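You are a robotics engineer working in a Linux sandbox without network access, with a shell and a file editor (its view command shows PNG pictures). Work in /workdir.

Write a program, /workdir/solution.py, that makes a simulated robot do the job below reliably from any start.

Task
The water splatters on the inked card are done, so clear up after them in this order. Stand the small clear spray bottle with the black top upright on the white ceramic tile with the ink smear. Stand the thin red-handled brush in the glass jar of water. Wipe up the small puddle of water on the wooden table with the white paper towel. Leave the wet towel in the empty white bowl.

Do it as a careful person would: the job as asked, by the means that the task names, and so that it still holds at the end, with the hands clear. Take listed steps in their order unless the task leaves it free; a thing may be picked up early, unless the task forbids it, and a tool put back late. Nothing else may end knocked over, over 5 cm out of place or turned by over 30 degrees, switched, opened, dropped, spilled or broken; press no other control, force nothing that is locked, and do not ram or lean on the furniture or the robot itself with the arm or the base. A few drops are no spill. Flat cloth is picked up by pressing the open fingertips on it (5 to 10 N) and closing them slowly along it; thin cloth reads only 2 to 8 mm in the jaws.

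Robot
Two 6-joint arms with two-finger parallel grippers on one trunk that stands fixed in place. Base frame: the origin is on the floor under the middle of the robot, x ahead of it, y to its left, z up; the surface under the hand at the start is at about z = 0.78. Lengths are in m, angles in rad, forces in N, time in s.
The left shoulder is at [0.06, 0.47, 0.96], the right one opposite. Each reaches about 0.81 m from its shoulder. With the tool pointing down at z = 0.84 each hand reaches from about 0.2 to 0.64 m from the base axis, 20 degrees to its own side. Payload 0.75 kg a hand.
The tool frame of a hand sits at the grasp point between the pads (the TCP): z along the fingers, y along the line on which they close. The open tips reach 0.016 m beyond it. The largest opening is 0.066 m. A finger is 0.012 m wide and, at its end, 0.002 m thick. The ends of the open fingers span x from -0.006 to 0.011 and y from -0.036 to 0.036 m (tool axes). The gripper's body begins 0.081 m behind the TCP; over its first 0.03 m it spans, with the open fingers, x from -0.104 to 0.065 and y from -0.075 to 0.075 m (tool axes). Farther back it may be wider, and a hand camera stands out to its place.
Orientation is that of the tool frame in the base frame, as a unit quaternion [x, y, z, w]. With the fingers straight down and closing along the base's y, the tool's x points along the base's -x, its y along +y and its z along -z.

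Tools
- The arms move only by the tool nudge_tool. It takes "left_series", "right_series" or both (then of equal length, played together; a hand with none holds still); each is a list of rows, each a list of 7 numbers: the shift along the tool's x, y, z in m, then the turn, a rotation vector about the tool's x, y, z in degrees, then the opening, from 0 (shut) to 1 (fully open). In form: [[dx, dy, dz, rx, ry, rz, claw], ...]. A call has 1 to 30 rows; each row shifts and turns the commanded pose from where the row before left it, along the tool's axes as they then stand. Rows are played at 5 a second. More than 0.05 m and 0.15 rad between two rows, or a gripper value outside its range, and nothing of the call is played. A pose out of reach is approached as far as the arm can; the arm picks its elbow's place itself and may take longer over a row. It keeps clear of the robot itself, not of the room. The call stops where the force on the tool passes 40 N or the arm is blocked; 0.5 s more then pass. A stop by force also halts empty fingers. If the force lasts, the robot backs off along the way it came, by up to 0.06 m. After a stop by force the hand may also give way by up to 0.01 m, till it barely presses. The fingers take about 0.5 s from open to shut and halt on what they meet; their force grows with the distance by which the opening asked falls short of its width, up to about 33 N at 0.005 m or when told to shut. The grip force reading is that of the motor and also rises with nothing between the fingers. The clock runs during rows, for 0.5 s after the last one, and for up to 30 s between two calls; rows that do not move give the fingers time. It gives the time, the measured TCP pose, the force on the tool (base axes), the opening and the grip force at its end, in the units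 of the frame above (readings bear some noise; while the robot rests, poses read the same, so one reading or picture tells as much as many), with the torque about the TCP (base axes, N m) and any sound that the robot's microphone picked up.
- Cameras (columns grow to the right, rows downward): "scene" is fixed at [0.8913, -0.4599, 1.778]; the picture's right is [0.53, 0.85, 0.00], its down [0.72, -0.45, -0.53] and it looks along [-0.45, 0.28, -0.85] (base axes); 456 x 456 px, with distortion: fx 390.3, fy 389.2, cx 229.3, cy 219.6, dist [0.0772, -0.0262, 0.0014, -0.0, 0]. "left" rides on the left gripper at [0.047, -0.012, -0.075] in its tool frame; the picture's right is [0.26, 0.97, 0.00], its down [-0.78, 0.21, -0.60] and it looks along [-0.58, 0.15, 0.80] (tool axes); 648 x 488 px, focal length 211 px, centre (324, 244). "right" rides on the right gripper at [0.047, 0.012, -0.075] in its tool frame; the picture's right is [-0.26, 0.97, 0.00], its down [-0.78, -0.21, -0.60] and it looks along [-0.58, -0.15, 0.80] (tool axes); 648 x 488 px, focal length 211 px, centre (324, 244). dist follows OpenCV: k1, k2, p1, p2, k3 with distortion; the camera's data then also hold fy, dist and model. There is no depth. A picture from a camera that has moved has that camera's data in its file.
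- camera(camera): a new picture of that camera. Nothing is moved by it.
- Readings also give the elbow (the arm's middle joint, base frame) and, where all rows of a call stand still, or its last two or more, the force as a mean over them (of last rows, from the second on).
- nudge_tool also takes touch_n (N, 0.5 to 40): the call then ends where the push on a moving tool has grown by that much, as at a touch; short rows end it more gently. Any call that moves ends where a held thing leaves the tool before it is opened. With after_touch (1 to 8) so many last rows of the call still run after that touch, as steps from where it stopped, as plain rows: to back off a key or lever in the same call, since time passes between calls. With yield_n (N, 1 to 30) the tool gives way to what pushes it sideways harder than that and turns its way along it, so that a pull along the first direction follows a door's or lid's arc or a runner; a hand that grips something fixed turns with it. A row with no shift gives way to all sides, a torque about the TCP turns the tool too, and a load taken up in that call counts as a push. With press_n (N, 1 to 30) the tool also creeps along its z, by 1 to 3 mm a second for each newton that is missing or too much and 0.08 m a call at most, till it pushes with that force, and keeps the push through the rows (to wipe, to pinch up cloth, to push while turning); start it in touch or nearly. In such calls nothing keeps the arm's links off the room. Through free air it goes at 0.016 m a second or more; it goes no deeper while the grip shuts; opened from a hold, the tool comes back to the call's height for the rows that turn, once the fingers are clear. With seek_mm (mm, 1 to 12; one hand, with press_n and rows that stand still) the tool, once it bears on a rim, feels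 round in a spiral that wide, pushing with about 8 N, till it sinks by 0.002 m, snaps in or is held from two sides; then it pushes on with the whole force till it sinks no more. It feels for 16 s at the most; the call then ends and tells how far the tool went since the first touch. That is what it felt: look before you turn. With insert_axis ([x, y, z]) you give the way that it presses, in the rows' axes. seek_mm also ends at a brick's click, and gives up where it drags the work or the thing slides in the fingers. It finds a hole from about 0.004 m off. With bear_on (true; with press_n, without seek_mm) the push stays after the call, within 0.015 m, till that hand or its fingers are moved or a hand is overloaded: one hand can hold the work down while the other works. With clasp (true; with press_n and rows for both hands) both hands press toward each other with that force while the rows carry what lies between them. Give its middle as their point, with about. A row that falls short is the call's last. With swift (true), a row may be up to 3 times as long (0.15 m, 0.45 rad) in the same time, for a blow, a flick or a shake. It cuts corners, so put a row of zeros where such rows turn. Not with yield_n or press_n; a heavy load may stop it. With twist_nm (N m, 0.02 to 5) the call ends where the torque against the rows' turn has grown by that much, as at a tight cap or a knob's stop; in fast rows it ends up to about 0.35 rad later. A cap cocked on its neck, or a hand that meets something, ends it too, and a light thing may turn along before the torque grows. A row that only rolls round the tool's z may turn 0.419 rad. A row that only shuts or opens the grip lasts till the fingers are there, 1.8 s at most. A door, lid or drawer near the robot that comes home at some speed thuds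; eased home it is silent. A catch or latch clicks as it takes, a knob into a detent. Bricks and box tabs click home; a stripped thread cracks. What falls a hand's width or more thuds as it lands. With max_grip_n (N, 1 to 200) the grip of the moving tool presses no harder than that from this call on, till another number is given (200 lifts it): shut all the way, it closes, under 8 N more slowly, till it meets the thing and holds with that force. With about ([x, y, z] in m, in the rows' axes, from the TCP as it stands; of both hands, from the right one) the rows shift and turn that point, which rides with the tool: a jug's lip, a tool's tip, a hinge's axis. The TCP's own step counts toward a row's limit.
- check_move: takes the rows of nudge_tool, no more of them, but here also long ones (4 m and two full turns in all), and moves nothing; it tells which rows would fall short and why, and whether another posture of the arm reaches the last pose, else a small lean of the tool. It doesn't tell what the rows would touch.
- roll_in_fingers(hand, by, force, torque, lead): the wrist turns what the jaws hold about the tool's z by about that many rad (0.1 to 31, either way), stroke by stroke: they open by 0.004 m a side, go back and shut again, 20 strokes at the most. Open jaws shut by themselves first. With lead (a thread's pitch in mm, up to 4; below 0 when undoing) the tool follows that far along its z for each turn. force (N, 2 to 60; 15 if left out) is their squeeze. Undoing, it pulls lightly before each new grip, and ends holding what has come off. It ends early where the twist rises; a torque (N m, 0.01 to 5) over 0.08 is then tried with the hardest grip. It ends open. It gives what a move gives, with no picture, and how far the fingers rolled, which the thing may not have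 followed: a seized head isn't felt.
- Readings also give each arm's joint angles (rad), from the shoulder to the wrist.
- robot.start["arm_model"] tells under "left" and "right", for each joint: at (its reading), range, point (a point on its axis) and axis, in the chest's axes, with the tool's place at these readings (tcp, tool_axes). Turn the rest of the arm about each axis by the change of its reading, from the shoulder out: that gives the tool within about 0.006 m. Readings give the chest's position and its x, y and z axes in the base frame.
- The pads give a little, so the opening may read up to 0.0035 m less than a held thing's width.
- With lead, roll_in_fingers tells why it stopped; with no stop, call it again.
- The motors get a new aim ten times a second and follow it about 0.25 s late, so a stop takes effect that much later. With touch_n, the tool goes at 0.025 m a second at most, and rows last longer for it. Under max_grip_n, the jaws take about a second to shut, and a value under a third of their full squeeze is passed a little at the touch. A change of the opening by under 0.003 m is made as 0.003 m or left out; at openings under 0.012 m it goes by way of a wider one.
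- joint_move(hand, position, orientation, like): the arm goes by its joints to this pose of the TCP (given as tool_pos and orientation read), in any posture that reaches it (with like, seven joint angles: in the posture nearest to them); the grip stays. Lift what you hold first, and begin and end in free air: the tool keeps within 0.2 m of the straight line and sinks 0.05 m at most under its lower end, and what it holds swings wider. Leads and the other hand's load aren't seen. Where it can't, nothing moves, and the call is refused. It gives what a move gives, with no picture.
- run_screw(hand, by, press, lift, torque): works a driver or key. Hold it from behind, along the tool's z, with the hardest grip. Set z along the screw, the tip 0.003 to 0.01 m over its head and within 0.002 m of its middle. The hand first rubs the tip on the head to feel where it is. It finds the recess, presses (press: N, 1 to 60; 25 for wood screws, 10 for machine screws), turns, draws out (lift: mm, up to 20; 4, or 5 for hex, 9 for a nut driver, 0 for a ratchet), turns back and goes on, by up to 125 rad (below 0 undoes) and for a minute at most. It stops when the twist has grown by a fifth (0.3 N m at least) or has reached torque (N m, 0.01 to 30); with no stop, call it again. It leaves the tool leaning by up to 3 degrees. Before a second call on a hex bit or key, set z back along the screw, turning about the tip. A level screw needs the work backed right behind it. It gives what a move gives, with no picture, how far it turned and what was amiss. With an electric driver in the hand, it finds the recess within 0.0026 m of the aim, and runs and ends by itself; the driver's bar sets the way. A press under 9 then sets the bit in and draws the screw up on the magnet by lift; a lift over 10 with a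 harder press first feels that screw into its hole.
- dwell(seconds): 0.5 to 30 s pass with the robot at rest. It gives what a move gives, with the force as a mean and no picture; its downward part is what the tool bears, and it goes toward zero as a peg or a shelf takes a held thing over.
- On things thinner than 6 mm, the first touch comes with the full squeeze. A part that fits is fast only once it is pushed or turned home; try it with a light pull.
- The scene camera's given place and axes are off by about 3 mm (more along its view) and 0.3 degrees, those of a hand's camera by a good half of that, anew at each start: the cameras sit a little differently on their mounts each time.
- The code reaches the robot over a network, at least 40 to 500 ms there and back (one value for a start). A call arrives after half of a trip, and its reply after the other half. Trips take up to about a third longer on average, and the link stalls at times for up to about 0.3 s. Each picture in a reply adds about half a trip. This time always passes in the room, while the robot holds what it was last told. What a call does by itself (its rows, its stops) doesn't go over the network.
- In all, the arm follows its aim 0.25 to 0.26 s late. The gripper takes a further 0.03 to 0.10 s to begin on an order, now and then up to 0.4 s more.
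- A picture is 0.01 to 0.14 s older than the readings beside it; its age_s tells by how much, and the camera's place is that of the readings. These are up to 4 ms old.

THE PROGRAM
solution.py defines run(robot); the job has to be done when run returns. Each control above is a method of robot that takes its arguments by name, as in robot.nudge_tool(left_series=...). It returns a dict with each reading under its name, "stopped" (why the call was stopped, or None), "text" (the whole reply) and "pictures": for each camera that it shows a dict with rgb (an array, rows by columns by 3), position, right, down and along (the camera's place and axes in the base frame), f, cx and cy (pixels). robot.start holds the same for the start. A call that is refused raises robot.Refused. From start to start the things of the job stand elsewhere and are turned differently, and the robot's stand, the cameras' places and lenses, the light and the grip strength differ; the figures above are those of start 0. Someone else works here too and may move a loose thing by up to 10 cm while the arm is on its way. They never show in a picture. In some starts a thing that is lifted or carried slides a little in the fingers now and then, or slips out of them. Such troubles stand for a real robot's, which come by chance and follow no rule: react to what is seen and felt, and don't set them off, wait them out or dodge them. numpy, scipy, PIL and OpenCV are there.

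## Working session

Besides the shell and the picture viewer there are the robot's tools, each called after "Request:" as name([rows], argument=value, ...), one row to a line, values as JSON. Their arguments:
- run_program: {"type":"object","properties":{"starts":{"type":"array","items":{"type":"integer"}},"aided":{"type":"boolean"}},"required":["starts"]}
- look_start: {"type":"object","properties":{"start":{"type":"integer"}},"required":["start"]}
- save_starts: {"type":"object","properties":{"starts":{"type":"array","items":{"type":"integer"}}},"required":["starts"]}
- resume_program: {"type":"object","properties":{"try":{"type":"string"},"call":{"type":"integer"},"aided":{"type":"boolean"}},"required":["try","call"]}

Start 0 reads:
clock: 0.0
left_tool_pos: [0.2879, 0.0356, 1.0508]
left_orientation: [0.001, 1.0, 0.006, -0.004]
left_force: [-0.9, 0.8, -1.1]
left_torque: [-0.01, -0.01, -0.04]
left_opening: 0.066
left_gripper_force: 0.0
left_joint angles: [1.087, 0.513, 0.0, 0.862, 0.002, 1.78, 1.086]
left_elbow: [0.1529, 0.2939, 1.192]
right_tool_pos: [0.3236, -0.265, 1.0845]
right_orientation: [-0.001, 1.0, -0.003, -0.004]
right_force: [0.0, -0.4, -0.2]
right_torque: [0.01, 0.05, 0.01]
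right_opening: 0.066
right_gripper_force: 0.0
right_joint angles: [0.66, -0.075, 0.0, 1.578, 0.002, 1.649, 0.658]
right_elbow: [0.0893, -0.447, 1.2639]
chest position: [-0.0001, -0.0001, 0.9601]
chest axes: [[1.0, -0.0002, 0.0], [0.0002, 1.0, 0.0], [0.0, 0.0, 1.0]]
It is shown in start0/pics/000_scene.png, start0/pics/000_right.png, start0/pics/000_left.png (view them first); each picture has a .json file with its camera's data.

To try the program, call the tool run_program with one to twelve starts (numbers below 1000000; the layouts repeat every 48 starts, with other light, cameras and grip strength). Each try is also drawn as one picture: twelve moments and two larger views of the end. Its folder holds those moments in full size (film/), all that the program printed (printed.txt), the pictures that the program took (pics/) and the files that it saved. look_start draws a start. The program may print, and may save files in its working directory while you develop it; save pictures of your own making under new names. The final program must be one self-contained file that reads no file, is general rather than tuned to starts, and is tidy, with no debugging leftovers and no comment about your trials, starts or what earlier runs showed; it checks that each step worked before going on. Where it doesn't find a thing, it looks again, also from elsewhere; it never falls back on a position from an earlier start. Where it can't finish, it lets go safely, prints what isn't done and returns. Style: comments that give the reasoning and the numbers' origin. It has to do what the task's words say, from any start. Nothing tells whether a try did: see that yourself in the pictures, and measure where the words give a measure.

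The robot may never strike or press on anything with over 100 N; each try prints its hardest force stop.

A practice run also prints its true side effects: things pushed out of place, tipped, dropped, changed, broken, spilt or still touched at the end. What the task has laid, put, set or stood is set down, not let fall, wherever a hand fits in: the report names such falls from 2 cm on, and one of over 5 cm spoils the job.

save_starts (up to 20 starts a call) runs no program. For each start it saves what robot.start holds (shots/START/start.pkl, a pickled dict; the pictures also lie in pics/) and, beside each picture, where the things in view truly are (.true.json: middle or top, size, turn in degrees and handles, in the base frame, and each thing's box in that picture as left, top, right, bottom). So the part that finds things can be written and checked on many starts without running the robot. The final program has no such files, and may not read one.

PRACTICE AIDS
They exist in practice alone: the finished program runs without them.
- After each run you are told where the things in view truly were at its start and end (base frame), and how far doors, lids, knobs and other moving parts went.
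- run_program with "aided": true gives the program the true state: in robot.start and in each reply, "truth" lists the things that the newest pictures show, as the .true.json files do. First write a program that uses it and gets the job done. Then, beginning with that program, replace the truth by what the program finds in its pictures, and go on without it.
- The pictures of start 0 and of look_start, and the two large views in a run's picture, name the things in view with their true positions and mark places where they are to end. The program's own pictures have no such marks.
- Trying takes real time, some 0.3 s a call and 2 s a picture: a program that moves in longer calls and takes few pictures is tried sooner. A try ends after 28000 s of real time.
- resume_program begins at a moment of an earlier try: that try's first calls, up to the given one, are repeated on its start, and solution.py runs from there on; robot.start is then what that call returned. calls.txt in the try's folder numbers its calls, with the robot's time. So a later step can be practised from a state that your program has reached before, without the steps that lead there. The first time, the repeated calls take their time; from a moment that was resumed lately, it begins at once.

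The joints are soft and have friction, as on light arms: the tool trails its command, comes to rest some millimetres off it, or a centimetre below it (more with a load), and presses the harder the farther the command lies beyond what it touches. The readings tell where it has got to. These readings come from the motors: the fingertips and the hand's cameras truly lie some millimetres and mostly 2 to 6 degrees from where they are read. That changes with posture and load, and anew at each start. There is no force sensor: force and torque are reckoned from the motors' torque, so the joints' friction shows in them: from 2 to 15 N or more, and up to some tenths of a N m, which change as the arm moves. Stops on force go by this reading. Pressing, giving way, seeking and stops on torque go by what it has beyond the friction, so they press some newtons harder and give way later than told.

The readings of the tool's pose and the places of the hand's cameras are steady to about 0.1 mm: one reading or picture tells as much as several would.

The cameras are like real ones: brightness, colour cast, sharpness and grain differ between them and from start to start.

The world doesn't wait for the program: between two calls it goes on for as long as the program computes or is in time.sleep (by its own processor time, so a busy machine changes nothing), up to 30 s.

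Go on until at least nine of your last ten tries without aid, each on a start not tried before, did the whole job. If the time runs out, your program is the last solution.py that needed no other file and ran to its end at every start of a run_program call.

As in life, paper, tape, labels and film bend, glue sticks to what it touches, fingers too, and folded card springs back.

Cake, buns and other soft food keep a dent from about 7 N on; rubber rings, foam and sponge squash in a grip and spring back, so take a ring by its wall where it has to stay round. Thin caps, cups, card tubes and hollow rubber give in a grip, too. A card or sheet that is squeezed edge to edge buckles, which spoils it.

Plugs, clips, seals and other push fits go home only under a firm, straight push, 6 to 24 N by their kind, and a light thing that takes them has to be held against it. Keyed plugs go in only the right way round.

```bash
cd /workdir; ls -laR . | head -50; cat start0/pics/*.json; nproc; free -g; python3 -c "import numpy, scipy, cv2, PIL; print(numpy.__version__, scipy.__version__, cv2.__version__, PIL.__version__)"; python3 --version; pip list 2>/dev/null
```

```text
.:
total 16
drwxr-xr-x  4 agent agent 4096 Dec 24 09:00 .
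drwxr-xr-x 22 root  root  4096 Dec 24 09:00 ..
drwxr-xr-x  2 agent agent 4096 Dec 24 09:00 pics
drwxr-xr-x  3 agent agent 4096 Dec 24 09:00 start0

./pics:
total 8
drwxr-xr-x 2 agent agent 4096 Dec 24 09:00 .
drwxr-xr-x 4 agent agent 4096 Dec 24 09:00 ..

./start0:
total 12
drwxr-xr-x 3 agent agent 4096 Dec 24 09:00 .
drwxr-xr-x 4 agent agent 4096 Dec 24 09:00 ..
drwxr-xr-x 2 agent agent 4096 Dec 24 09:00 pics

./start0/pics:
total 1200
drwxr-xr-x 2 agent agent   4096 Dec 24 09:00 .
drwxr-xr-x 3 agent agent   4096 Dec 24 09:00 ..
-rw-r--r-- 1 agent agent    195 Jan  1  1970 000_left.json
-rw-r--r-- 1 agent agent 487524 Jan  1  1970 000_left.png
-rw-r--r-- 1 agent agent    200 Jan  1  1970 000_right.json
-rw-r--r-- 1 agent agent 348940 Jan  1  1970 000_right.png
-rw-r--r-- 1 agent agent    272 Jan  1  1970 000_scene.json
-rw-r--r-- 1 agent agent 364520 Jan  1  1970 000_scene.png
{"position": [0.2411, 0.0214, 1.1264], "right": [-0.254, 0.9671, 0.0139], "down": [0.78, 0.1963, 0.5942], "along": [0.5719, 0.1617, -0.8043], "f": 211.0, "cx": 324.0, "cy": 244.0, "age_s": 0.036}{"position": [0.2768, -0.2522, 1.1611], "right": [0.2547, 0.967, -0.0056], "down": [0.7806, -0.2022, 0.5914], "along": [0.5708, -0.1549, -0.8063], "f": 211.0, "cx": 324.0, "cy": 244.0, "age_s": 0.036}{"position": [0.8913, -0.4599, 1.778], "right": [0.5339, 0.8455, 0.0], "down": [0.7167, -0.4525, -0.5306], "along": [-0.4487, 0.2833, -0.8476], "f": 390.3, "cx": 229.3, "cy": 219.6, "fy": 389.2, "dist": [0.0772, -0.0262, 0.0014, -0.0, 0], "model": "radial", "age_s": 0.03}2
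               total        used        free      shared  buff/cache   available
Mem:               3           0           3           0           0           3
Swap:              0           0           0
2.3.5 1.16.1 4.12.0 12.3.0
Python 3.13.15
```

View /workdir/start0/pics/000_scene.png

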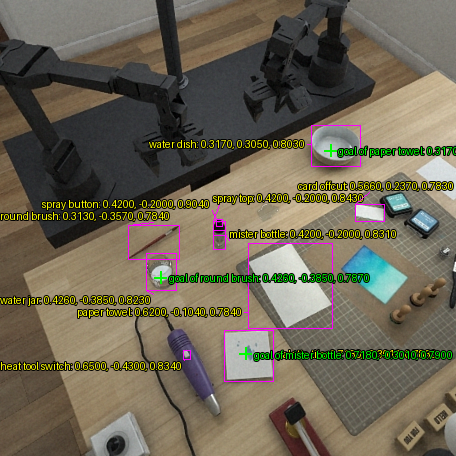

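View /workdir/start0/pics/000_right.png

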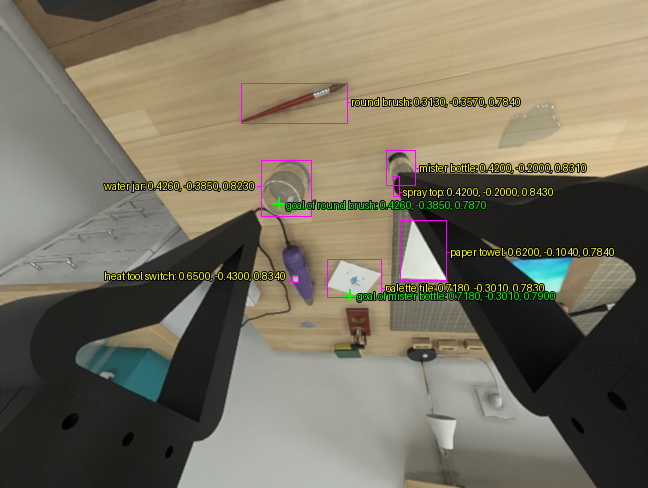

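View /workdir/start0/pics/000_left.png

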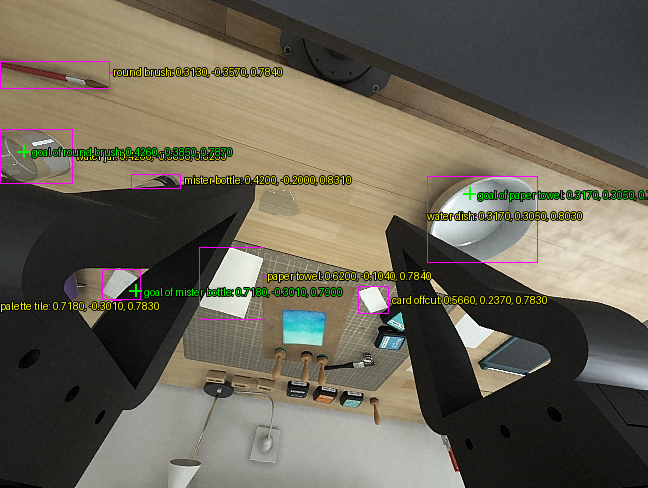

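Request:
save_starts(starts=[0,1,2,3,4,5,6,7,8,9,10,11,12,13,14,15,16,17,18,19])

```text
shots/0: start.pkl, pics/000_scene.true.json, pics/000_right.true.json, pics/000_left.true.json
shots/1: start.pkl, pics/000_scene.true.json, pics/000_right.true.json, pics/000_left.true.json
shots/2: start.pkl, pics/000_scene.true.json, pics/000_right.true.json, pics/000_left.true.json
shots/3: start.pkl, pics/000_scene.true.json, pics/000_right.true.json, pics/000_left.true.json
shots/4: start.pkl, pics/000_scene.true.json, pics/000_right.true.json, pics/000_left.true.json
shots/5: start.pkl, pics/000_scene.true.json, pics/000_right.true.json, pics/000_left.true.json
shots/6: start.pkl, pics/000_scene.true.json, pics/000_right.true.json, pics/000_left.true.json
shots/7: start.pkl, pics/000_scene.true.json, pics/000_right.true.json, pics/000_left.true.json
shots/8: start.pkl, pics/000_scene.true.json, pics/000_right.true.json, pics/000_left.true.json
shots/9: start.pkl, pics/000_scene.true.json, pics/000_right.true.json, pics/000_left.true.json
shots/10: start.pkl, pics/000_scene.true.json, pics/000_right.true.json, pics/000_left.true.json
shots/11: start.pkl, pics/000_scene.true.json, pics/000_right.true.json, pics/000_left.true.json
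shots/12: start.pkl, pics/000_scene.true.json, pics/000_right.true.json, pics/000_left.true.json
shots/13: start.pkl, pics/000_scene.true.json, pics/000_right.true.json, pics/000_left.true.json
shots/14: start.pkl, pics/000_scene.true.json, pics/000_right.true.json, pics/000_left.true.json
shots/15: start.pkl, pics/000_scene.true.json, pics/000_right.true.json, pics/000_left.true.json
shots/16: start.pkl, pics/000_scene.true.json, pics/000_right.true.json, pics/000_left.true.json
shots/17: start.pkl, pics/000_scene.true.json, pics/000_right.true.json, pics/000_left.true.json
shots/18: start.pkl, pics/000_scene.true.json, pics/000_right.true.json, pics/000_left.true.json
shots/19: start.pkl, pics/000_scene.true.json, pics/000_right.true.json, pics/000_left.true.json
```

```bash
cd /workdir; ls -R shots/0; cat shots/0/pics/000_scene.true.json; echo; cat shots/0/pics/000_left.true.json; echo; python3 -c "
import pickle
s=pickle.load(open('shots/0/start.pkl','rb'))
for k,v in s.items():
    if k=='pictures':
        for c,p in v.items(): print(c,{a:(b if a!='rgb' else (b.shape,b.dtype)) for a,b in p.items()})
    else: print(repr(k),':',v)
"
```

```text
shots/0:
pics
start.pkl

shots/0/pics:
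000_left.json
000_left.png
000_left.true.json
000_right.json
000_right.png
000_right.true.json
000_scene.json
000_scene.png
000_scene.true.json
{"time_s": 0.0, "things": [{"name": "mister bottle", "centre": [0.42, -0.2, 0.831], "size": [0.033, 0.033, 0.103], "yaw": -90.0, "tilt": 0, "foot_top_z": [0.78, 0.883], "box": [213, 230, 225, 249]}, {"name": "palette tile", "centre": [0.718, -0.301, 0.783], "size": [0.11, 0.11, 0.007], "yaw": 151.0, "tilt": 0, "foot_top_z": [0.78, 0.787], "box": [224, 330, 273, 381]}, {"name": "round brush", "centre": [0.313, -0.357, 0.784], "size": [0.172, 0.008, 0.008], "yaw": 97.0, "tilt": 0, "foot_top_z": [0.78, 0.788], "box": [128, 225, 179, 259]}, {"name": "water jar", "centre": [0.426, -0.385, 0.823], "size": [0.068, 0.068, 0.086], "yaw": -146.0, "tilt": 0, "foot_top_z": [0.78, 0.866], "box": [146, 253, 176, 290]}, {"name": "paper towel", "centre": [0.62, -0.104, 0.784], "corners": [[0.729, -0.046, 0.787], [0.525, -0.026, 0.785], [0.512, -0.163, 0.784], [0.716, -0.183, 0.785]], "top_z": 0.787, "own_corners": [[0.525, -0.026, 0.785], [0.512, -0.163, 0.784], [0.716, -0.183, 0.785], [0.729, -0.046, 0.787]], "lies_open": 1.0, "box": [248, 243, 332, 328]}, {"name": "water dish", "centre": [0.317, 0.305, 0.803], "size": [0.156, 0.152, 0.046], "yaw": -84.0, "tilt": 0, "foot_top_z": [0.78, 0.826], "box": [311, 125, 360, 166]}, {"name": "spray button", "centre": [0.42, -0.2, 0.904], "moves": "slides", "axis": [0.0, 0.0, -1.0], "now": -0.0, "shut_open": [0.0, 0.006], "box": [216, 219, 222, 226]}, {"name": "spray top", "centre": [0.42, -0.2, 0.843], "size": [0.033, 0.033, 0.11], "yaw": -90.0, "tilt": 0, "foot_top_z": [0.788, 0.898], "box": [213, 221, 225, 235]}, {"name": "heat tool switch", "centre": [0.65, -0.43, 0.834], "moves": "slides", "axis": [1.0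, 0.0, 0.0], "now": 0.0, "shut_open": [0.0, 0.012], "box": [183, 350, 190, 359]}, {"name": "card offcut", "centre": [0.566, 0.237, 0.783], "corners": [[0.61, 0.25, 0.783], [0.578, 0.281, 0.783], [0.522, 0.225, 0.783], [0.554, 0.193, 0.783]], "top_z": 0.783, "own_corners": [[0.578, 0.281, 0.783], [0.522, 0.225, 0.783], [0.554, 0.193, 0.783], [0.61, 0.25, 0.783]], "lies_open": 1.0, "box": [355, 204, 384, 221]}]}
{"time_s": 0.0, "things": [{"name": "mister bottle", "centre": [0.42, -0.2, 0.831], "size": [0.033, 0.033, 0.103], "yaw": -90.0, "tilt": 0, "foot_top_z": [0.78, 0.883], "box": [131, 174, 180, 188]}, {"name": "palette tile", "centre": [0.718, -0.301, 0.783], "size": [0.11, 0.11, 0.007], "yaw": 151.0, "tilt": 0, "foot_top_z": [0.78, 0.787], "box": [102, 269, 140, 299]}, {"name": "round brush", "centre": [0.313, -0.357, 0.784], "size": [0.172, 0.008, 0.008], "yaw": 97.0, "tilt": 0, "foot_top_z": [0.78, 0.788], "box": [0, 61, 109, 88]}, {"name": "water jar", "centre": [0.426, -0.385, 0.823], "size": [0.068, 0.068, 0.086], "yaw": -146.0, "tilt": 0, "foot_top_z": [0.78, 0.866], "box": [0, 129, 72, 183]}, {"name": "paper towel", "centre": [0.62, -0.104, 0.784], "corners": [[0.729, -0.046, 0.787], [0.525, -0.026, 0.785], [0.512, -0.163, 0.784], [0.716, -0.183, 0.785]], "top_z": 0.787, "own_corners": [[0.525, -0.026, 0.785], [0.512, -0.163, 0.784], [0.716, -0.183, 0.785], [0.729, -0.046, 0.787]], "lies_open": 1.0, "box": [199, 247, 263, 319]}, {"name": "water dish", "centre": [0.317, 0.305, 0.803], "size": [0.156, 0.152, 0.046], "yaw": -84.0, "tilt": 0, "foot_top_z": [0.78, 0.826], "box": [427, 176, 537, 262]}, {"name": "spray button", "centre": [0.42, -0.2, 0.904], "moves": "slides", "axis": [0.0, 0.0, -1.0], "now": -0.0, "shut_open": [0.0, 0.006]}, {"name": "spray top", "centre":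 [0.42, -0.2, 0.843], "size": [0.033, 0.033, 0.11], "yaw": -90.0, "tilt": 0, "foot_top_z": [0.788, 0.898]}, {"name": "heat tool switch", "centre": [0.65, -0.43, 0.834], "moves": "slides", "axis": [1.0, 0.0, 0.0], "now": 0.0, "shut_open": [0.0, 0.012]}, {"name": "card offcut", "centre": [0.566, 0.237, 0.783], "corners": [[0.61, 0.25, 0.783], [0.578, 0.281, 0.783], [0.522, 0.225, 0.783], [0.554, 0.193, 0.783]], "top_z": 0.783, "own_corners": [[0.578, 0.281, 0.783], [0.522, 0.225, 0.783], [0.554, 0.193, 0.783], [0.61, 0.25, 0.783]], "lies_open": 1.0, "box": [358, 286, 388, 313]}]}
'stopped' : None
'text' : clock: 0.0
left_tool_pos: [0.2879, 0.0356, 1.0508]
left_orientation: [0.001, 1.0, 0.006, -0.004]
left_force: [-0.9, 0.8, -1.1]
left_torque: [-0.01, -0.01, -0.04]
left_opening: 0.066
left_gripper_force: 0.0
left_joint angles: [1.087, 0.513, 0.0, 0.862, 0.002, 1.78, 1.086]
left_elbow: [0.1529, 0.2939, 1.192]
right_tool_pos: [0.3236, -0.265, 1.0845]
right_orientation: [-0.001, 1.0, -0.003, -0.004]
right_force: [0.0, -0.4, -0.2]
right_torque: [0.01, 0.05, 0.01]
right_opening: 0.066
right_gripper_force: 0.0
right_joint angles: [0.66, -0.075, 0.0, 1.578, 0.002, 1.649, 0.658]
right_elbow: [0.0893, -0.447, 1.2639]
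chest position: [-0.0001, -0.0001, 0.9601]
chest axes: [[1.0, -0.0002, 0.0], [0.0002, 1.0, 0.0], [0.0, 0.0, 1.0]]
'clock' : 0.0
'left_tool_pos' : [0.2879, 0.0356, 1.0508]
'left_orientation' : [0.001, 1.0, 0.006, -0.004]
'left_force' : [-0.9, 0.8, -1.1]
'left_torque' : [-0.01, -0.01, -0.04]
'left_opening' : 0.066
'left_gripper_force' : 0.0
'left_joint angles' : [1.087, 0.513, 0.0, 0.862, 0.002, 1.78, 1.086]
'left_elbow' : [0.1529, 0.2939, 1.192]
'right_tool_pos' : [0.3236, -0.265, 1.0845]
'right_orientation' : [-0.001, 1.0, -0.003, -0.004]
'right_force' : [0.0, -0.4, -0.2]
'right_torque' : [0.01, 0.05, 0.01]
'right_opening' : 0.066
'right_gripper_force' : 0.0
'right_joint angles' : [0.66, -0.075, 0.0, 1.578, 0.002, 1.649, 0.658]
'right_elbow' : [0.0893, -0.447, 1.2639]
'chest position' : [-0.0001, -0.0001, 0.9601]
'chest axes' : [[1.0, -0.0002, 0.0], [0.0002, 1.0, 0.0], [0.0, 0.0, 1.0]]
scene {'position': array([ 0.8913, -0.4599,  1.778 ]), 'right': array([0.5339, 0.8455, 0.    ]), 'down': array([ 0.7167, -0.4525, -0.5306]), 'along': array([-0.4487,  0.2833, -0.8476]), 'f': 390.3, 'cx': 229.3, 'cy': 219.6, 'fy': 389.2, 'dist': array([ 0.0772, -0.0262,  0.0014, -0.    ,  0.    ]), 'model': 'radial', 'age_s': 0.03, 'rgb': ((456, 456, 3), dtype('uint8'))}
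right {'position': array([ 0.2768, -0.2522,  1.1611]), 'right': array([ 0.2547,  0.967 , -0.0056]), 'down': array([ 0.7806, -0.2022,  0.5914]), 'along': array([ 0.5708, -0.1549, -0.8063]), 'f': 211.0, 'cx': 324.0, 'cy': 244.0, 'age_s': 0.036, 'rgb': ((488, 648, 3), dtype('uint8'))}
left {'position': array([0.2411, 0.0214, 1.1264]), 'right': array([-0.254 ,  0.9671,  0.0139]), 'down': array([0.78  , 0.1963, 0.5942]), 'along': array([ 0.5719,  0.1617, -0.8043]), 'f': 211.0, 'cx': 324.0, 'cy': 244.0, 'age_s': 0.036, 'rgb': ((488, 648, 3), dtype('uint8'))}
'arm_model' : {'left': {'at': [1.08717, 0.51295, 0.0, 0.86202, 0.00122, 1.78076, 1.0849], 'range': [[-3.05433, 3.05433], [-1.81514, 1.22173], [0.0, 0.0], [0.03491, 3.10669], [-3.05433, 3.05433], [-1.8326, 2.19911], [-3.05433, 3.05433]], 'point': [[0.06, 0.47, -0.0481], [0.06, 0.47, 0.0], [0.06, 0.47, 0.0], [0.1526, 0.2937, 0.2322], [0.2438, 0.1201, 0.2711], [0.2894, 0.0332, 0.2906], [0.2886, 0.0345, 0.1858]], 'axis': [[0.0, 0.0, -1.0], [0.8853, 0.465, 0.0], [0.0, 0.0, 0.0], [0.8853, 0.465, 0.0], [-0.4561, 0.8684, -0.1947], [0.8854, 0.4648, -0.0011], [0.0075, -0.0118, 0.9999]], 'slides': [False, False, False, False, False, False, False], 'tcp': [0.288, 0.0356, 0.0908], 'tool_axes': [[-1.0, 0.0017, 0.0067], [0.0018, 0.9999, 0.0118], [-0.0067, 0.0118, -0.9999]]}, 'right': {'at': [0.66026, -0.0754, 0.0, 1.5776, 0.00209, 1.64934, 0.65781], 'range': [[-3.05433, 3.05433], [-1.81514, 1.22173], [0.0, 0.0], [0.03491, 3.10669], [-3.05433, 3.05433], [-1.8326, 2.19911], [-3.05433, 3.05433]], 'point': [[0.06, -0.47, -0.048], [0.06, -0.47, 0.0], [0.06, -0.47, 0.0], [0.089, -0.4475, 0.3036], [0.2466, -0.3251, 0.3173], [0.3254, -0.2639, 0.3242], [0.3245, -0.2644, 0.2195]], 'axis': [[0.0, 0.0, 1.0], [-0.6133, 0.7899, 0.0], [0.0, 0.0, 0.0],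 [-0.6133, 0.7899, 0.0], [0.788, 0.6118, 0.0686], [-0.6134, 0.7898, 0.0021], [-0.0091, -0.0044, -1.0]], 'slides': [False, False, False, False, False, False, False], 'tcp': [0.3237, -0.2648, 0.1245], 'tool_axes': [[-1.0, -0.0017, 0.0083], [-0.0017, 1.0, -0.0044], [-0.0083, -0.0044, -1.0]]}}
```

Request:
save_starts(starts=[20,21,22,23,24,25,26,27,28,29,30,31,32,33,34,35,36,37,38,39])

```text
shots/20: start.pkl, pics/000_scene.true.json, pics/000_right.true.json, pics/000_left.true.json
shots/21: start.pkl, pics/000_scene.true.json, pics/000_right.true.json, pics/000_left.true.json
shots/22: start.pkl, pics/000_scene.true.json, pics/000_right.true.json, pics/000_left.true.json
shots/23: start.pkl, pics/000_scene.true.json, pics/000_right.true.json, pics/000_left.true.json
shots/24: start.pkl, pics/000_scene.true.json, pics/000_right.true.json, pics/000_left.true.json
shots/25: start.pkl, pics/000_scene.true.json, pics/000_right.true.json, pics/000_left.true.json
shots/26: start.pkl, pics/000_scene.true.json, pics/000_right.true.json, pics/000_left.true.json
shots/27: start.pkl, pics/000_scene.true.json, pics/000_right.true.json, pics/000_left.true.json
shots/28: start.pkl, pics/000_scene.true.json, pics/000_right.true.json, pics/000_left.true.json
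shots/29: start.pkl, pics/000_scene.true.json, pics/000_right.true.json, pics/000_left.true.json
shots/30: start.pkl, pics/000_scene.true.json, pics/000_right.true.json, pics/000_left.true.json
shots/31: start.pkl, pics/000_scene.true.json, pics/000_right.true.json, pics/000_left.true.json
shots/32: start.pkl, pics/000_scene.true.json, pics/000_right.true.json, pics/000_left.true.json
shots/33: start.pkl, pics/000_scene.true.json, pics/000_right.true.json, pics/000_left.true.json
shots/34: start.pkl, pics/000_scene.true.json, pics/000_right.true.json, pics/000_left.true.json
shots/35: start.pkl, pics/000_scene.true.json, pics/000_right.true.json, pics/000_left.true.json
shots/36: start.pkl, pics/000_scene.true.json, pics/000_right.true.json, pics/000_left.true.json
shots/37: start.pkl, pics/000_scene.true.json, pics/000_right.true.json, pics/000_left.true.json
shots/38: start.pkl, pics/000_scene.true.json, pics/000_right.true.json, pics/000_left.true.json
shots/39: start.pkl, pics/000_scene.true.json, pics/000_right.true.json, pics/000_left.true.json
```

```bash
cd /workdir; mkdir -p dev; cat > dev/common.py <<'E'
import pickle, json, numpy as np, cv2, glob, os
def load(s):
    return pickle.load(open(f'/workdir/shots/{s}/start.pkl','rb'))
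def truth(s):
    out={}
    for c in ['left','right','scene']:
        for t in json.load(open(f'/workdir/shots/{s}/pics/000_{c}.true.json'))['things']:
            out[t['name']]=t
    return out
def starts():
    return sorted(int(x) for x in os.listdir('/workdir/shots'))
def sheet(ims,cols,path):
    h=max(i.shape[0] for i in ims); w=max(i.shape[1] for i in ims)
    rows=(len(ims)+cols-1)//cols
    S=np.zeros((rows*h,cols*w,3),np.uint8)
    for k,i in enumerate(ims):
        if i.ndim==2: i=np.dstack([i]*3)
        S[k//cols*h:k//cols*h+i.shape[0],k%cols*w:k%cols*w+i.shape[1]]=i
    cv2.imwrite(path,S[...,::-1])
E
cd dev; python3 -c "
from common import *
ims=[]
for s in range(12):
    i=load(s)['pictures']['scene']['rgb'].copy(); cv2.putText(i,str(s),(5,20),0,.7,(255,255,0),2); ims.append(i)
sheet(ims,4,'/workdir/dev/a.png')
for s in range(20):
    t=truth(s); st=load(s)
    print(s, st['pictures']['scene']['position'], st['left_tool_pos'], st['right_tool_pos'], st['chest position'])
    for n in ['mister bottle','palette tile','round brush','water jar','paper towel','water dish']:
        x=t.get(n,{})
        print('    ',n,x.get('centre'),x.get('size'),x.get('yaw'),x.get('foot_top_z'), x.get('corners',''))
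    print('    ',[k for k in t if k not in ['mister bottle','palette tile','round brush','water jar','paper towel','water dish']])
"
```

```text
0 [ 0.8913 -0.4599  1.778 ] [0.2879, 0.0356, 1.0508] [0.3236, -0.265, 1.0845] [-0.0001, -0.0001, 0.9601]
     mister bottle [0.42, -0.2, 0.831] [0.033, 0.033, 0.103] -90.0 [0.78, 0.883] 
     palette tile [0.718, -0.301, 0.783] [0.11, 0.11, 0.007] 151.0 [0.78, 0.787] 
     round brush [0.313, -0.357, 0.784] [0.172, 0.008, 0.008] 97.0 [0.78, 0.788] 
     water jar [0.426, -0.385, 0.823] [0.068, 0.068, 0.086] -146.0 [0.78, 0.866] 
     paper towel [0.62, -0.104, 0.784] None None None [[0.729, -0.046, 0.787], [0.525, -0.026, 0.785], [0.512, -0.163, 0.784], [0.716, -0.183, 0.785]]
     water dish [0.317, 0.305, 0.803] [0.156, 0.152, 0.046] -84.0 [0.78, 0.826] 
     ['spray button', 'spray top', 'heat tool switch', 'card offcut']
1 [0.8001 0.4681 1.744 ] [0.2978, 0.1925, 1.0991] [0.3361, -0.1103, 1.0519] [0.0003, -0.0, 0.9602]
     mister bottle [0.42, 0.0, 0.831] [0.033, 0.033, 0.103] -90.0 [0.78, 0.883] 
     palette tile [0.576, -0.116, 0.783] [0.11, 0.11, 0.007] -155.0 [0.78, 0.787] 
     round brush [0.336, -0.222, 0.784] [0.172, 0.008, 0.008] 85.0 [0.78, 0.788] 
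     water jar [0.439, -0.084, 0.823] [0.068, 0.068, 0.086] -16.0 [0.78, 0.866] 
     paper towel [0.62, 0.096, 0.784] None None None [[0.729, 0.154, 0.787], [0.525, 0.174, 0.785], [0.512, 0.037, 0.784], [0.716, 0.017, 0.785]]
     water dish [0.289, 0.473, 0.803] [0.156, 0.152, 0.046] -162.0 [0.78, 0.826] 
     ['spray button', 'spray top', 'heat tool switch', 'heat tool']
2 [ 0.9278 -0.2189  1.721 ] [0.3223, 0.1481, 1.0522] [0.3122, -0.1667, 1.0529] [-0.0002, -0.0001, 0.9599]
     mister bottle [0.42, -0.05, 0.831] [0.033, 0.033, 0.103] -90.0 [0.78, 0.883] 
     palette tile [0.576, -0.13, 0.783] [0.11, 0.11, 0.007] -6.0 [0.78, 0.787] 
     round brush [0.316, -0.395, 0.784] [0.172, 0.008, 0.008] 17.0 [0.78, 0.788] 
     water jar [0.319, -0.139, 0.823] [0.068, 0.068, 0.086] -92.0 [0.78, 0.866] 
     paper towel [0.62, 0.046, 0.784] None None None [[0.729, 0.104, 0.787], [0.525, 0.124, 0.785], [0.512, -0.013, 0.784], [0.716, -0.033, 0.785]]
     water dish [0.312, 0.418, 0.803] [0.156, 0.152, 0.046] 65.0 [0.78, 0.826] 
     ['spray button', 'spray top', 'heat tool switch', 'card offcut', 'heat tool']
3 [ 0.9607 -0.3867  1.7367] [0.2861, 0.0475, 1.0509] [0.2731, -0.2255, 1.1422] [-0.0001, -0.0, 0.9599]
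     mister bottle [0.42, -0.2, 0.831] [0.033, 0.033, 0.103] -90.0 [0.78, 0.883] 
     palette tile [0.679, -0.286, 0.783] [0.11, 0.11, 0.007] 91.0 [0.78, 0.787] 
     round brush [0.276, -0.379, 0.784] [0.172, 0.008, 0.008] 77.0 [0.78, 0.788] 
     water jar [0.43, -0.382, 0.823] [0.068, 0.068, 0.086] 11.0 [0.78, 0.866] 
     paper towel [0.62, -0.104, 0.784] None None None [[0.729, -0.046, 0.787], [0.525, -0.026, 0.785], [0.512, -0.163, 0.784], [0.716, -0.183, 0.785]]
     water dish [0.363, 0.287, 0.803] [0.156, 0.152, 0.046] 169.0 [0.78, 0.826] 
     ['spray button', 'spray top', 'card offcut']
4 [0.2544 0.92   1.5951] [0.3208, 0.1509, 1.0521] [0.2787, -0.083, 1.0514] [0.0, -0.0001, 0.9601]
     mister bottle [0.42, 0.0, 0.831] [0.033, 0.033, 0.103] -90.0 [0.78, 0.883] 
     palette tile [0.671, -0.101, 0.783] [0.11, 0.11, 0.007] 149.0 [0.78, 0.787] 
     round brush [0.221, -0.312, 0.784] [0.172, 0.008, 0.008] -92.0 [0.78, 0.788] 
     water jar [0.476, -0.149, 0.823] [0.068, 0.068, 0.086] 116.0 [0.78, 0.866] 
     paper towel [0.62, 0.096, 0.784] None None None [[0.729, 0.154, 0.787], [0.525, 0.174, 0.785], [0.512, 0.037, 0.784], [0.716, 0.017, 0.785]]
     water dish [0.355, 0.509, 0.803] [0.156, 0.152, 0.046] 66.0 [0.78, 0.826] 
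     ['spray button', 'spray top']
5 [ 1.0267 -0.1401  1.744 ] [0.3262, 0.138, 1.0516] [0.3101, -0.171, 1.0534] [0.0001, -0.0001, 0.9601]
     mister bottle [0.42, -0.05, 0.831] [0.033, 0.033, 0.103] -90.0 [0.78, 0.883] 
     palette tile [0.638, -0.125, 0.783] [0.11, 0.11, 0.007] -4.0 [0.78, 0.787] 
     round brush [0.363, -0.38, 0.784] [0.172, 0.008, 0.008] 135.0 [0.78, 0.788] 
     water jar [0.415, -0.2, 0.823] [0.068, 0.068, 0.086] -111.0 [0.78, 0.866] 
     paper towel [0.62, 0.046, 0.784] None None None [[0.729, 0.105, 0.787], [0.525, 0.124, 0.785], [0.512, -0.013, 0.784], [0.716, -0.032, 0.785]]
     water dish [0.317, 0.475, 0.803] [0.156, 0.152, 0.046] -129.0 [0.78, 0.826] 
     ['spray button', 'spray top', 'heat tool switch', 'card offcut', 'heat tool']
6 [ 0.6696 -0.4485  1.5304] [0.3481, 0.2316, 1.0523] [0.2836, -0.0603, 1.0514] [-0.0001, -0.0001, 0.9601]
     mister bottle [0.42, 0.1, 0.831] [0.033, 0.033, 0.103] -90.0 [0.78, 0.883] 
     palette tile [0.571, 0.012, 0.783] [0.11, 0.11, 0.007] -160.0 [0.78, 0.787] 
     round brush [0.318, -0.12, 0.784] [0.172, 0.008, 0.008] 166.0 [0.78, 0.788] 
     water jar [0.43, -0.029, 0.823] [0.068, 0.068, 0.086] 171.0 [0.78, 0.866] 
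     paper towel [0.62, 0.196, 0.784] None None None [[0.729, 0.254, 0.787], [0.525, 0.274, 0.785], [0.512, 0.137, 0.784], [0.716, 0.117, 0.785]]
     water dish [0.402, 0.455, 0.803] [0.156, 0.152, 0.046] -2.0 [0.78, 0.826] 
     ['spray button', 'spray top', 'heat tool switch']
7 [0.9867 0.4124 1.6346] [0.2634, 0.1224, 1.0811] [0.3241, -0.143, 1.052] [-0.0, 0.0, 0.9599]
     mister bottle [0.42, 0.0, 0.831] [0.033, 0.033, 0.103] -90.0 [0.78, 0.883] 
     palette tile [0.676, -0.112, 0.783] [0.11, 0.11, 0.007] 173.0 [0.78, 0.787] 
     round brush [0.319, -0.306, 0.784] [0.172, 0.008, 0.008] 42.0 [0.78, 0.788] 
     water jar [0.34, -0.112, 0.823] [0.068, 0.068, 0.086] -6.0 [0.78, 0.866] 
     paper towel [0.62, 0.096, 0.784] None None None [[0.729, 0.155, 0.787], [0.525, 0.174, 0.785], [0.512, 0.037, 0.784], [0.716, 0.018, 0.785]]
     water dish [0.386, 0.412, 0.803] [0.156, 0.152, 0.046] 82.0 [0.78, 0.826] 
     ['spray button', 'spray top', 'heat tool switch', 'heat tool']
8 [0.7877 0.8425 1.5948] [0.3598, 0.214, 1.0521] [0.2757, -0.0915, 1.1043] [0.0, -0.0001, 0.96]
     mister bottle [0.42, 0.05, 0.831] [0.033, 0.033, 0.103] -90.0 [0.78, 0.883] 
     palette tile [0.576, -0.035, 0.783] [0.11, 0.11, 0.007] -9.0 [0.78, 0.787] 
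     round brush [0.336, -0.284, 0.784] [0.172, 0.008, 0.008] 5.0 [0.78, 0.788] 
     water jar [0.377, -0.218, 0.823] [0.068, 0.068, 0.086] 173.0 [0.78, 0.866] 
     paper towel [0.62, 0.146, 0.784] None None None [[0.729, 0.205, 0.787], [0.525, 0.224, 0.785], [0.512, 0.087, 0.784], [0.716, 0.068, 0.785]]
     water dish [0.349, 0.565, 0.803] [0.156, 0.152, 0.046] 159.0 [0.78, 0.826] 
     ['spray button', 'spray top', 'card offcut']
9 [0.9827 0.1588 1.7736] [0.2881, 0.2068, 1.1375] [0.2806, -0.0726, 1.0517] [0.0001, 0.0001, 0.9599]
     mister bottle [0.42, 0.05, 0.831] [0.033, 0.033, 0.103] -90.0 [0.78, 0.883] 
     palette tile [0.619, -0.048, 0.783] [0.11, 0.11, 0.007] -83.0 [0.78, 0.787] 
     round brush [0.384, -0.24, 0.784] [0.172, 0.008, 0.008] 126.0 [0.78, 0.788] 
     water jar [0.352, -0.015, 0.823] [0.068, 0.068, 0.086] -89.0 [0.78, 0.866] 
     paper towel [0.62, 0.146, 0.784] None None None [[0.729, 0.205, 0.787], [0.525, 0.224, 0.785], [0.512, 0.087, 0.784], [0.716, 0.068, 0.785]]
     water dish [0.324, 0.553, 0.803] [0.156, 0.152, 0.046] -128.0 [0.78, 0.826] 
     ['spray button', 'spray top', 'heat tool switch']
10 [0.9272 0.6176 1.5457] [0.3238, 0.1438, 1.0524] [0.2824, -0.0659, 1.0513] [-0.0002, -0.0001, 0.9601]
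     mister bottle [0.42, 0.0, 0.831] [0.033, 0.033, 0.103] -90.0 [0.78, 0.883] 
     palette tile [0.655, -0.088, 0.783] [0.11, 0.11, 0.007] 97.0 [0.78, 0.787] 
     round brush [0.215, -0.172, 0.784] [0.172, 0.008, 0.008] -91.0 [0.78, 0.788] 
     water jar [0.387, -0.106, 0.823] [0.068, 0.068, 0.086] -97.0 [0.78, 0.866] 
     paper towel [0.62, 0.096, 0.784] None None None [[0.729, 0.154, 0.787], [0.525, 0.174, 0.785], [0.512, 0.037, 0.784], [0.716, 0.017, 0.785]]
     water dish [0.361, 0.373, 0.803] [0.156, 0.152, 0.046] 28.0 [0.78, 0.826] 
     ['spray button', 'spray top']
11 [0.9679 0.7401 1.5619] [0.3122, 0.1688, 1.1177] [0.2788, -0.0792, 1.0517] [-0.0002, 0.0, 0.9599]
     mister bottle [0.42, 0.0, 0.831] [0.033, 0.033, 0.103] -90.0 [0.78, 0.883] 
     palette tile [0.656, -0.094, 0.783] [0.11, 0.11, 0.007] 60.0 [0.78, 0.787] 
     round brush [0.291, -0.375, 0.784] [0.172, 0.008, 0.008] 13.0 [0.78, 0.788] 
     water jar [0.382, -0.122, 0.823] [0.068, 0.068, 0.086] 78.0 [0.78, 0.866] 
     paper towel [0.62, 0.096, 0.784] None None None [[0.729, 0.154, 0.787], [0.525, 0.174, 0.785], [0.512, 0.037, 0.784], [0.716, 0.017, 0.785]]
     water dish [0.367, 0.5, 0.803] [0.156, 0.152, 0.046] -19.0 [0.78, 0.826] 
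     ['spray button', 'spray top']
12 [0.7886 0.6642 1.7268] [0.2606, 0.1288, 1.1065] [0.3334, -0.1193, 1.0515] [-0.0, 0.0, 0.9599]
     mister bottle [0.42, 0.0, 0.831] [0.033, 0.033, 0.103] -90.0 [0.78, 0.883] 
     palette tile [0.728, -0.101, 0.783] [0.11, 0.11, 0.007] 51.0 [0.78, 0.787] 
     round brush [0.429, -0.347, 0.784] [0.172, 0.008, 0.008] -61.0 [0.78, 0.788] 
     water jar [0.375, -0.108, 0.823] [0.068, 0.068, 0.086] -75.0 [0.78, 0.866] 
     paper towel [0.62, 0.096, 0.784] None None None [[0.729, 0.154, 0.787], [0.525, 0.174, 0.785], [0.512, 0.037, 0.784], [0.716, 0.017, 0.785]]
     water dish [0.297, 0.463, 0.803] [0.156, 0.152, 0.046] -74.0 [0.78, 0.826] 
     ['spray button', 'spray top', 'heat tool switch', 'heat tool']
13 [0.8951 0.5245 1.6642] [0.3102, 0.172, 1.1251] [0.3296, -0.1285, 1.0522] [0.0002, 0.0001, 0.9601]
     mister bottle [0.42, 0.0, 0.831] [0.033, 0.033, 0.103] -90.0 [0.78, 0.883] 
     palette tile [0.614, -0.095, 0.783] [0.11, 0.11, 0.007] -11.0 [0.78, 0.787] 
     round brush [0.282, -0.21, 0.784] [0.172, 0.008, 0.008] 156.0 [0.78, 0.788] 
     water jar [0.38, -0.073, 0.823] [0.068, 0.068, 0.086] -104.0 [0.78, 0.866] 
     paper towel [0.62, 0.096, 0.784] None None None [[0.729, 0.154, 0.787], [0.525, 0.174, 0.785], [0.512, 0.037, 0.784], [0.716, 0.017, 0.785]]
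     water dish [0.311, 0.458, 0.803] [0.156, 0.152, 0.046] 102.0 [0.78, 0.826] 
     ['spray button', 'spray top', 'heat tool switch', 'heat tool']
14 [ 1.0028 -1.1055  2.0227] [0.2962, 0.1941, 1.1053] [0.2862, -0.0446, 1.0501] [0.0, -0.0, 0.96]
     mister bottle [0.42, 0.05, 0.831] [0.033, 0.033, 0.103] -90.0 [0.78, 0.883] 
     palette tile [0.632, -0.064, 0.783] [0.11, 0.11, 0.007] 21.0 [0.78, 0.787] 
     round brush [0.315, -0.295, 0.784] [0.172, 0.008, 0.008] 155.0 [0.78, 0.788] 
     water jar [0.479, -0.087, 0.823] [0.068, 0.068, 0.086] -103.0 [0.78, 0.866] 
     paper towel [0.62, 0.146, 0.784] None None None [[0.729, 0.205, 0.787], [0.525, 0.224, 0.785], [0.512, 0.087, 0.784], [0.716, 0.068, 0.785]]
     water dish [0.278, 0.546, 0.803] [0.156, 0.152, 0.046] 17.0 [0.78, 0.826] 
     ['spray button', 'spray top', 'heat tool switch']
15 [1.037  0.2293 1.7844] [0.289, 0.0299, 1.0497] [0.3113, -0.2796, 1.1545] [-0.0001, 0.0, 0.96]
     mister bottle [0.42, -0.2, 0.831] [0.033, 0.033, 0.103] -90.0 [0.78, 0.883] 
     palette tile [0.696, -0.281, 0.783] [0.11, 0.11, 0.007] -54.0 [0.78, 0.787] 
     round brush [0.364, -0.47, 0.784] [0.172, 0.008, 0.008] -59.0 [0.78, 0.788] 
     water jar [0.448, -0.299, 0.823] [0.068, 0.068, 0.086] -65.0 [0.78, 0.866] 
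     paper towel [0.62, -0.104, 0.784] None None None [[0.729, -0.046, 0.787], [0.525, -0.026, 0.785], [0.512, -0.163, 0.784], [0.716, -0.183, 0.785]]
     water dish [0.393, 0.329, 0.803] [0.156, 0.152, 0.046] -68.0 [0.78, 0.826] 
     ['spray button', 'spray top', 'card offcut']
16 [0.3825 0.7576 1.5513] [0.2668, 0.1154, 1.1101] [0.3243, -0.1424, 1.0525] [-0.0, 0.0, 0.9599]
     mister bottle [0.42, -0.05, 0.831] [0.033, 0.033, 0.103] -90.0 [0.78, 0.883] 
     palette tile [0.631, -0.147, 0.783] [0.11, 0.11, 0.007] 153.0 [0.78, 0.787] 
     round brush [0.27, -0.269, 0.784] [0.172, 0.008, 0.008] -42.0 [0.78, 0.788] 
     water jar [0.457, -0.226, 0.823] [0.068, 0.068, 0.086] 8.0 [0.78, 0.866] 
     paper towel [0.62, 0.046, 0.784] None None None [[0.729, 0.105, 0.787], [0.525, 0.124, 0.785], [0.512, -0.013, 0.784], [0.716, -0.032, 0.785]]
     water dish [0.324, 0.332, 0.803] [0.156, 0.152, 0.046] 173.0 [0.78, 0.826] 
     ['spray button', 'spray top', 'heat tool switch', 'heat tool']
17 [ 0.4943 -0.7352  1.583 ] [0.3185, 0.1559, 1.0525] [0.2744, -0.0942, 1.0872] [0.0, -0.0001, 0.9601]
     mister bottle [0.42, 0.0, 0.831] [0.033, 0.033, 0.103] -90.0 [0.78, 0.883] 
     palette tile [0.66, -0.11, 0.783] [0.11, 0.11, 0.007] 59.0 [0.78, 0.787] 
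     round brush [0.285, -0.345, 0.784] [0.172, 0.008, 0.008] -98.0 [0.78, 0.788] 
     water jar [0.353, -0.1, 0.823] [0.068, 0.068, 0.086] -150.0 [0.78, 0.866] 
     paper towel [0.62, 0.096, 0.784] None None None [[0.729, 0.155, 0.787], [0.525, 0.174, 0.785], [0.512, 0.037, 0.784], [0.716, 0.018, 0.785]]
     water dish [0.354, 0.488, 0.803] [0.156, 0.152, 0.046] -88.0 [0.78, 0.826] 
     ['spray button', 'spray top']
18 [ 0.6249 -0.5884  1.5216] [0.3062, 0.1787, 1.0874] [0.27, -0.1057, 1.0938] [-0.0001, 0.0, 0.9601]
     mister bottle [0.42, 0.0, 0.831] [0.033, 0.033, 0.103] -90.0 [0.78, 0.883] 
     palette tile [0.6, -0.116, 0.783] [0.11, 0.11, 0.007] 29.0 [0.78, 0.787] 
     round brush [0.325, -0.171, 0.784] [0.172, 0.008, 0.008] -71.0 [0.78, 0.788] 
     water jar [0.458, -0.099, 0.823] [0.068, 0.068, 0.086] 105.0 [0.78, 0.866] 
     paper towel [0.62, 0.096, 0.784] None None None [[0.729, 0.155, 0.787], [0.525, 0.174, 0.785], [0.512, 0.037, 0.784], [0.716, 0.018, 0.785]]
     water dish [0.337, 0.49, 0.803] [0.156, 0.152, 0.046] -153.0 [0.78, 0.826] 
     ['spray button', 'spray top']
19 [ 0.7955 -0.4163  1.6978] [0.3654, 0.2043, 1.0524] [0.2707, -0.1035, 1.079] [-0.0, 0.0001, 0.9603]
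     mister bottle [0.42, 0.0, 0.831] [0.033, 0.033, 0.103] -90.0 [0.78, 0.883] 
     palette tile [0.683, -0.131, 0.783] [0.11, 0.11, 0.007] 2.0 [0.78, 0.787] 
     round brush [0.408, -0.289, 0.784] [0.172, 0.008, 0.008] 110.0 [0.78, 0.788] 
     water jar [0.47, -0.1, 0.823] [0.068, 0.068, 0.086] 130.0 [0.78, 0.866] 
     paper towel [0.62, 0.096, 0.784] None None None [[0.729, 0.155, 0.787], [0.525, 0.174, 0.785], [0.512, 0.037, 0.784], [0.716, 0.018, 0.785]]
     water dish [0.318, 0.356, 0.803] [0.156, 0.152, 0.046] 170.0 [0.78, 0.826] 
     ['spray button', 'spray top', 'card offcut']
```

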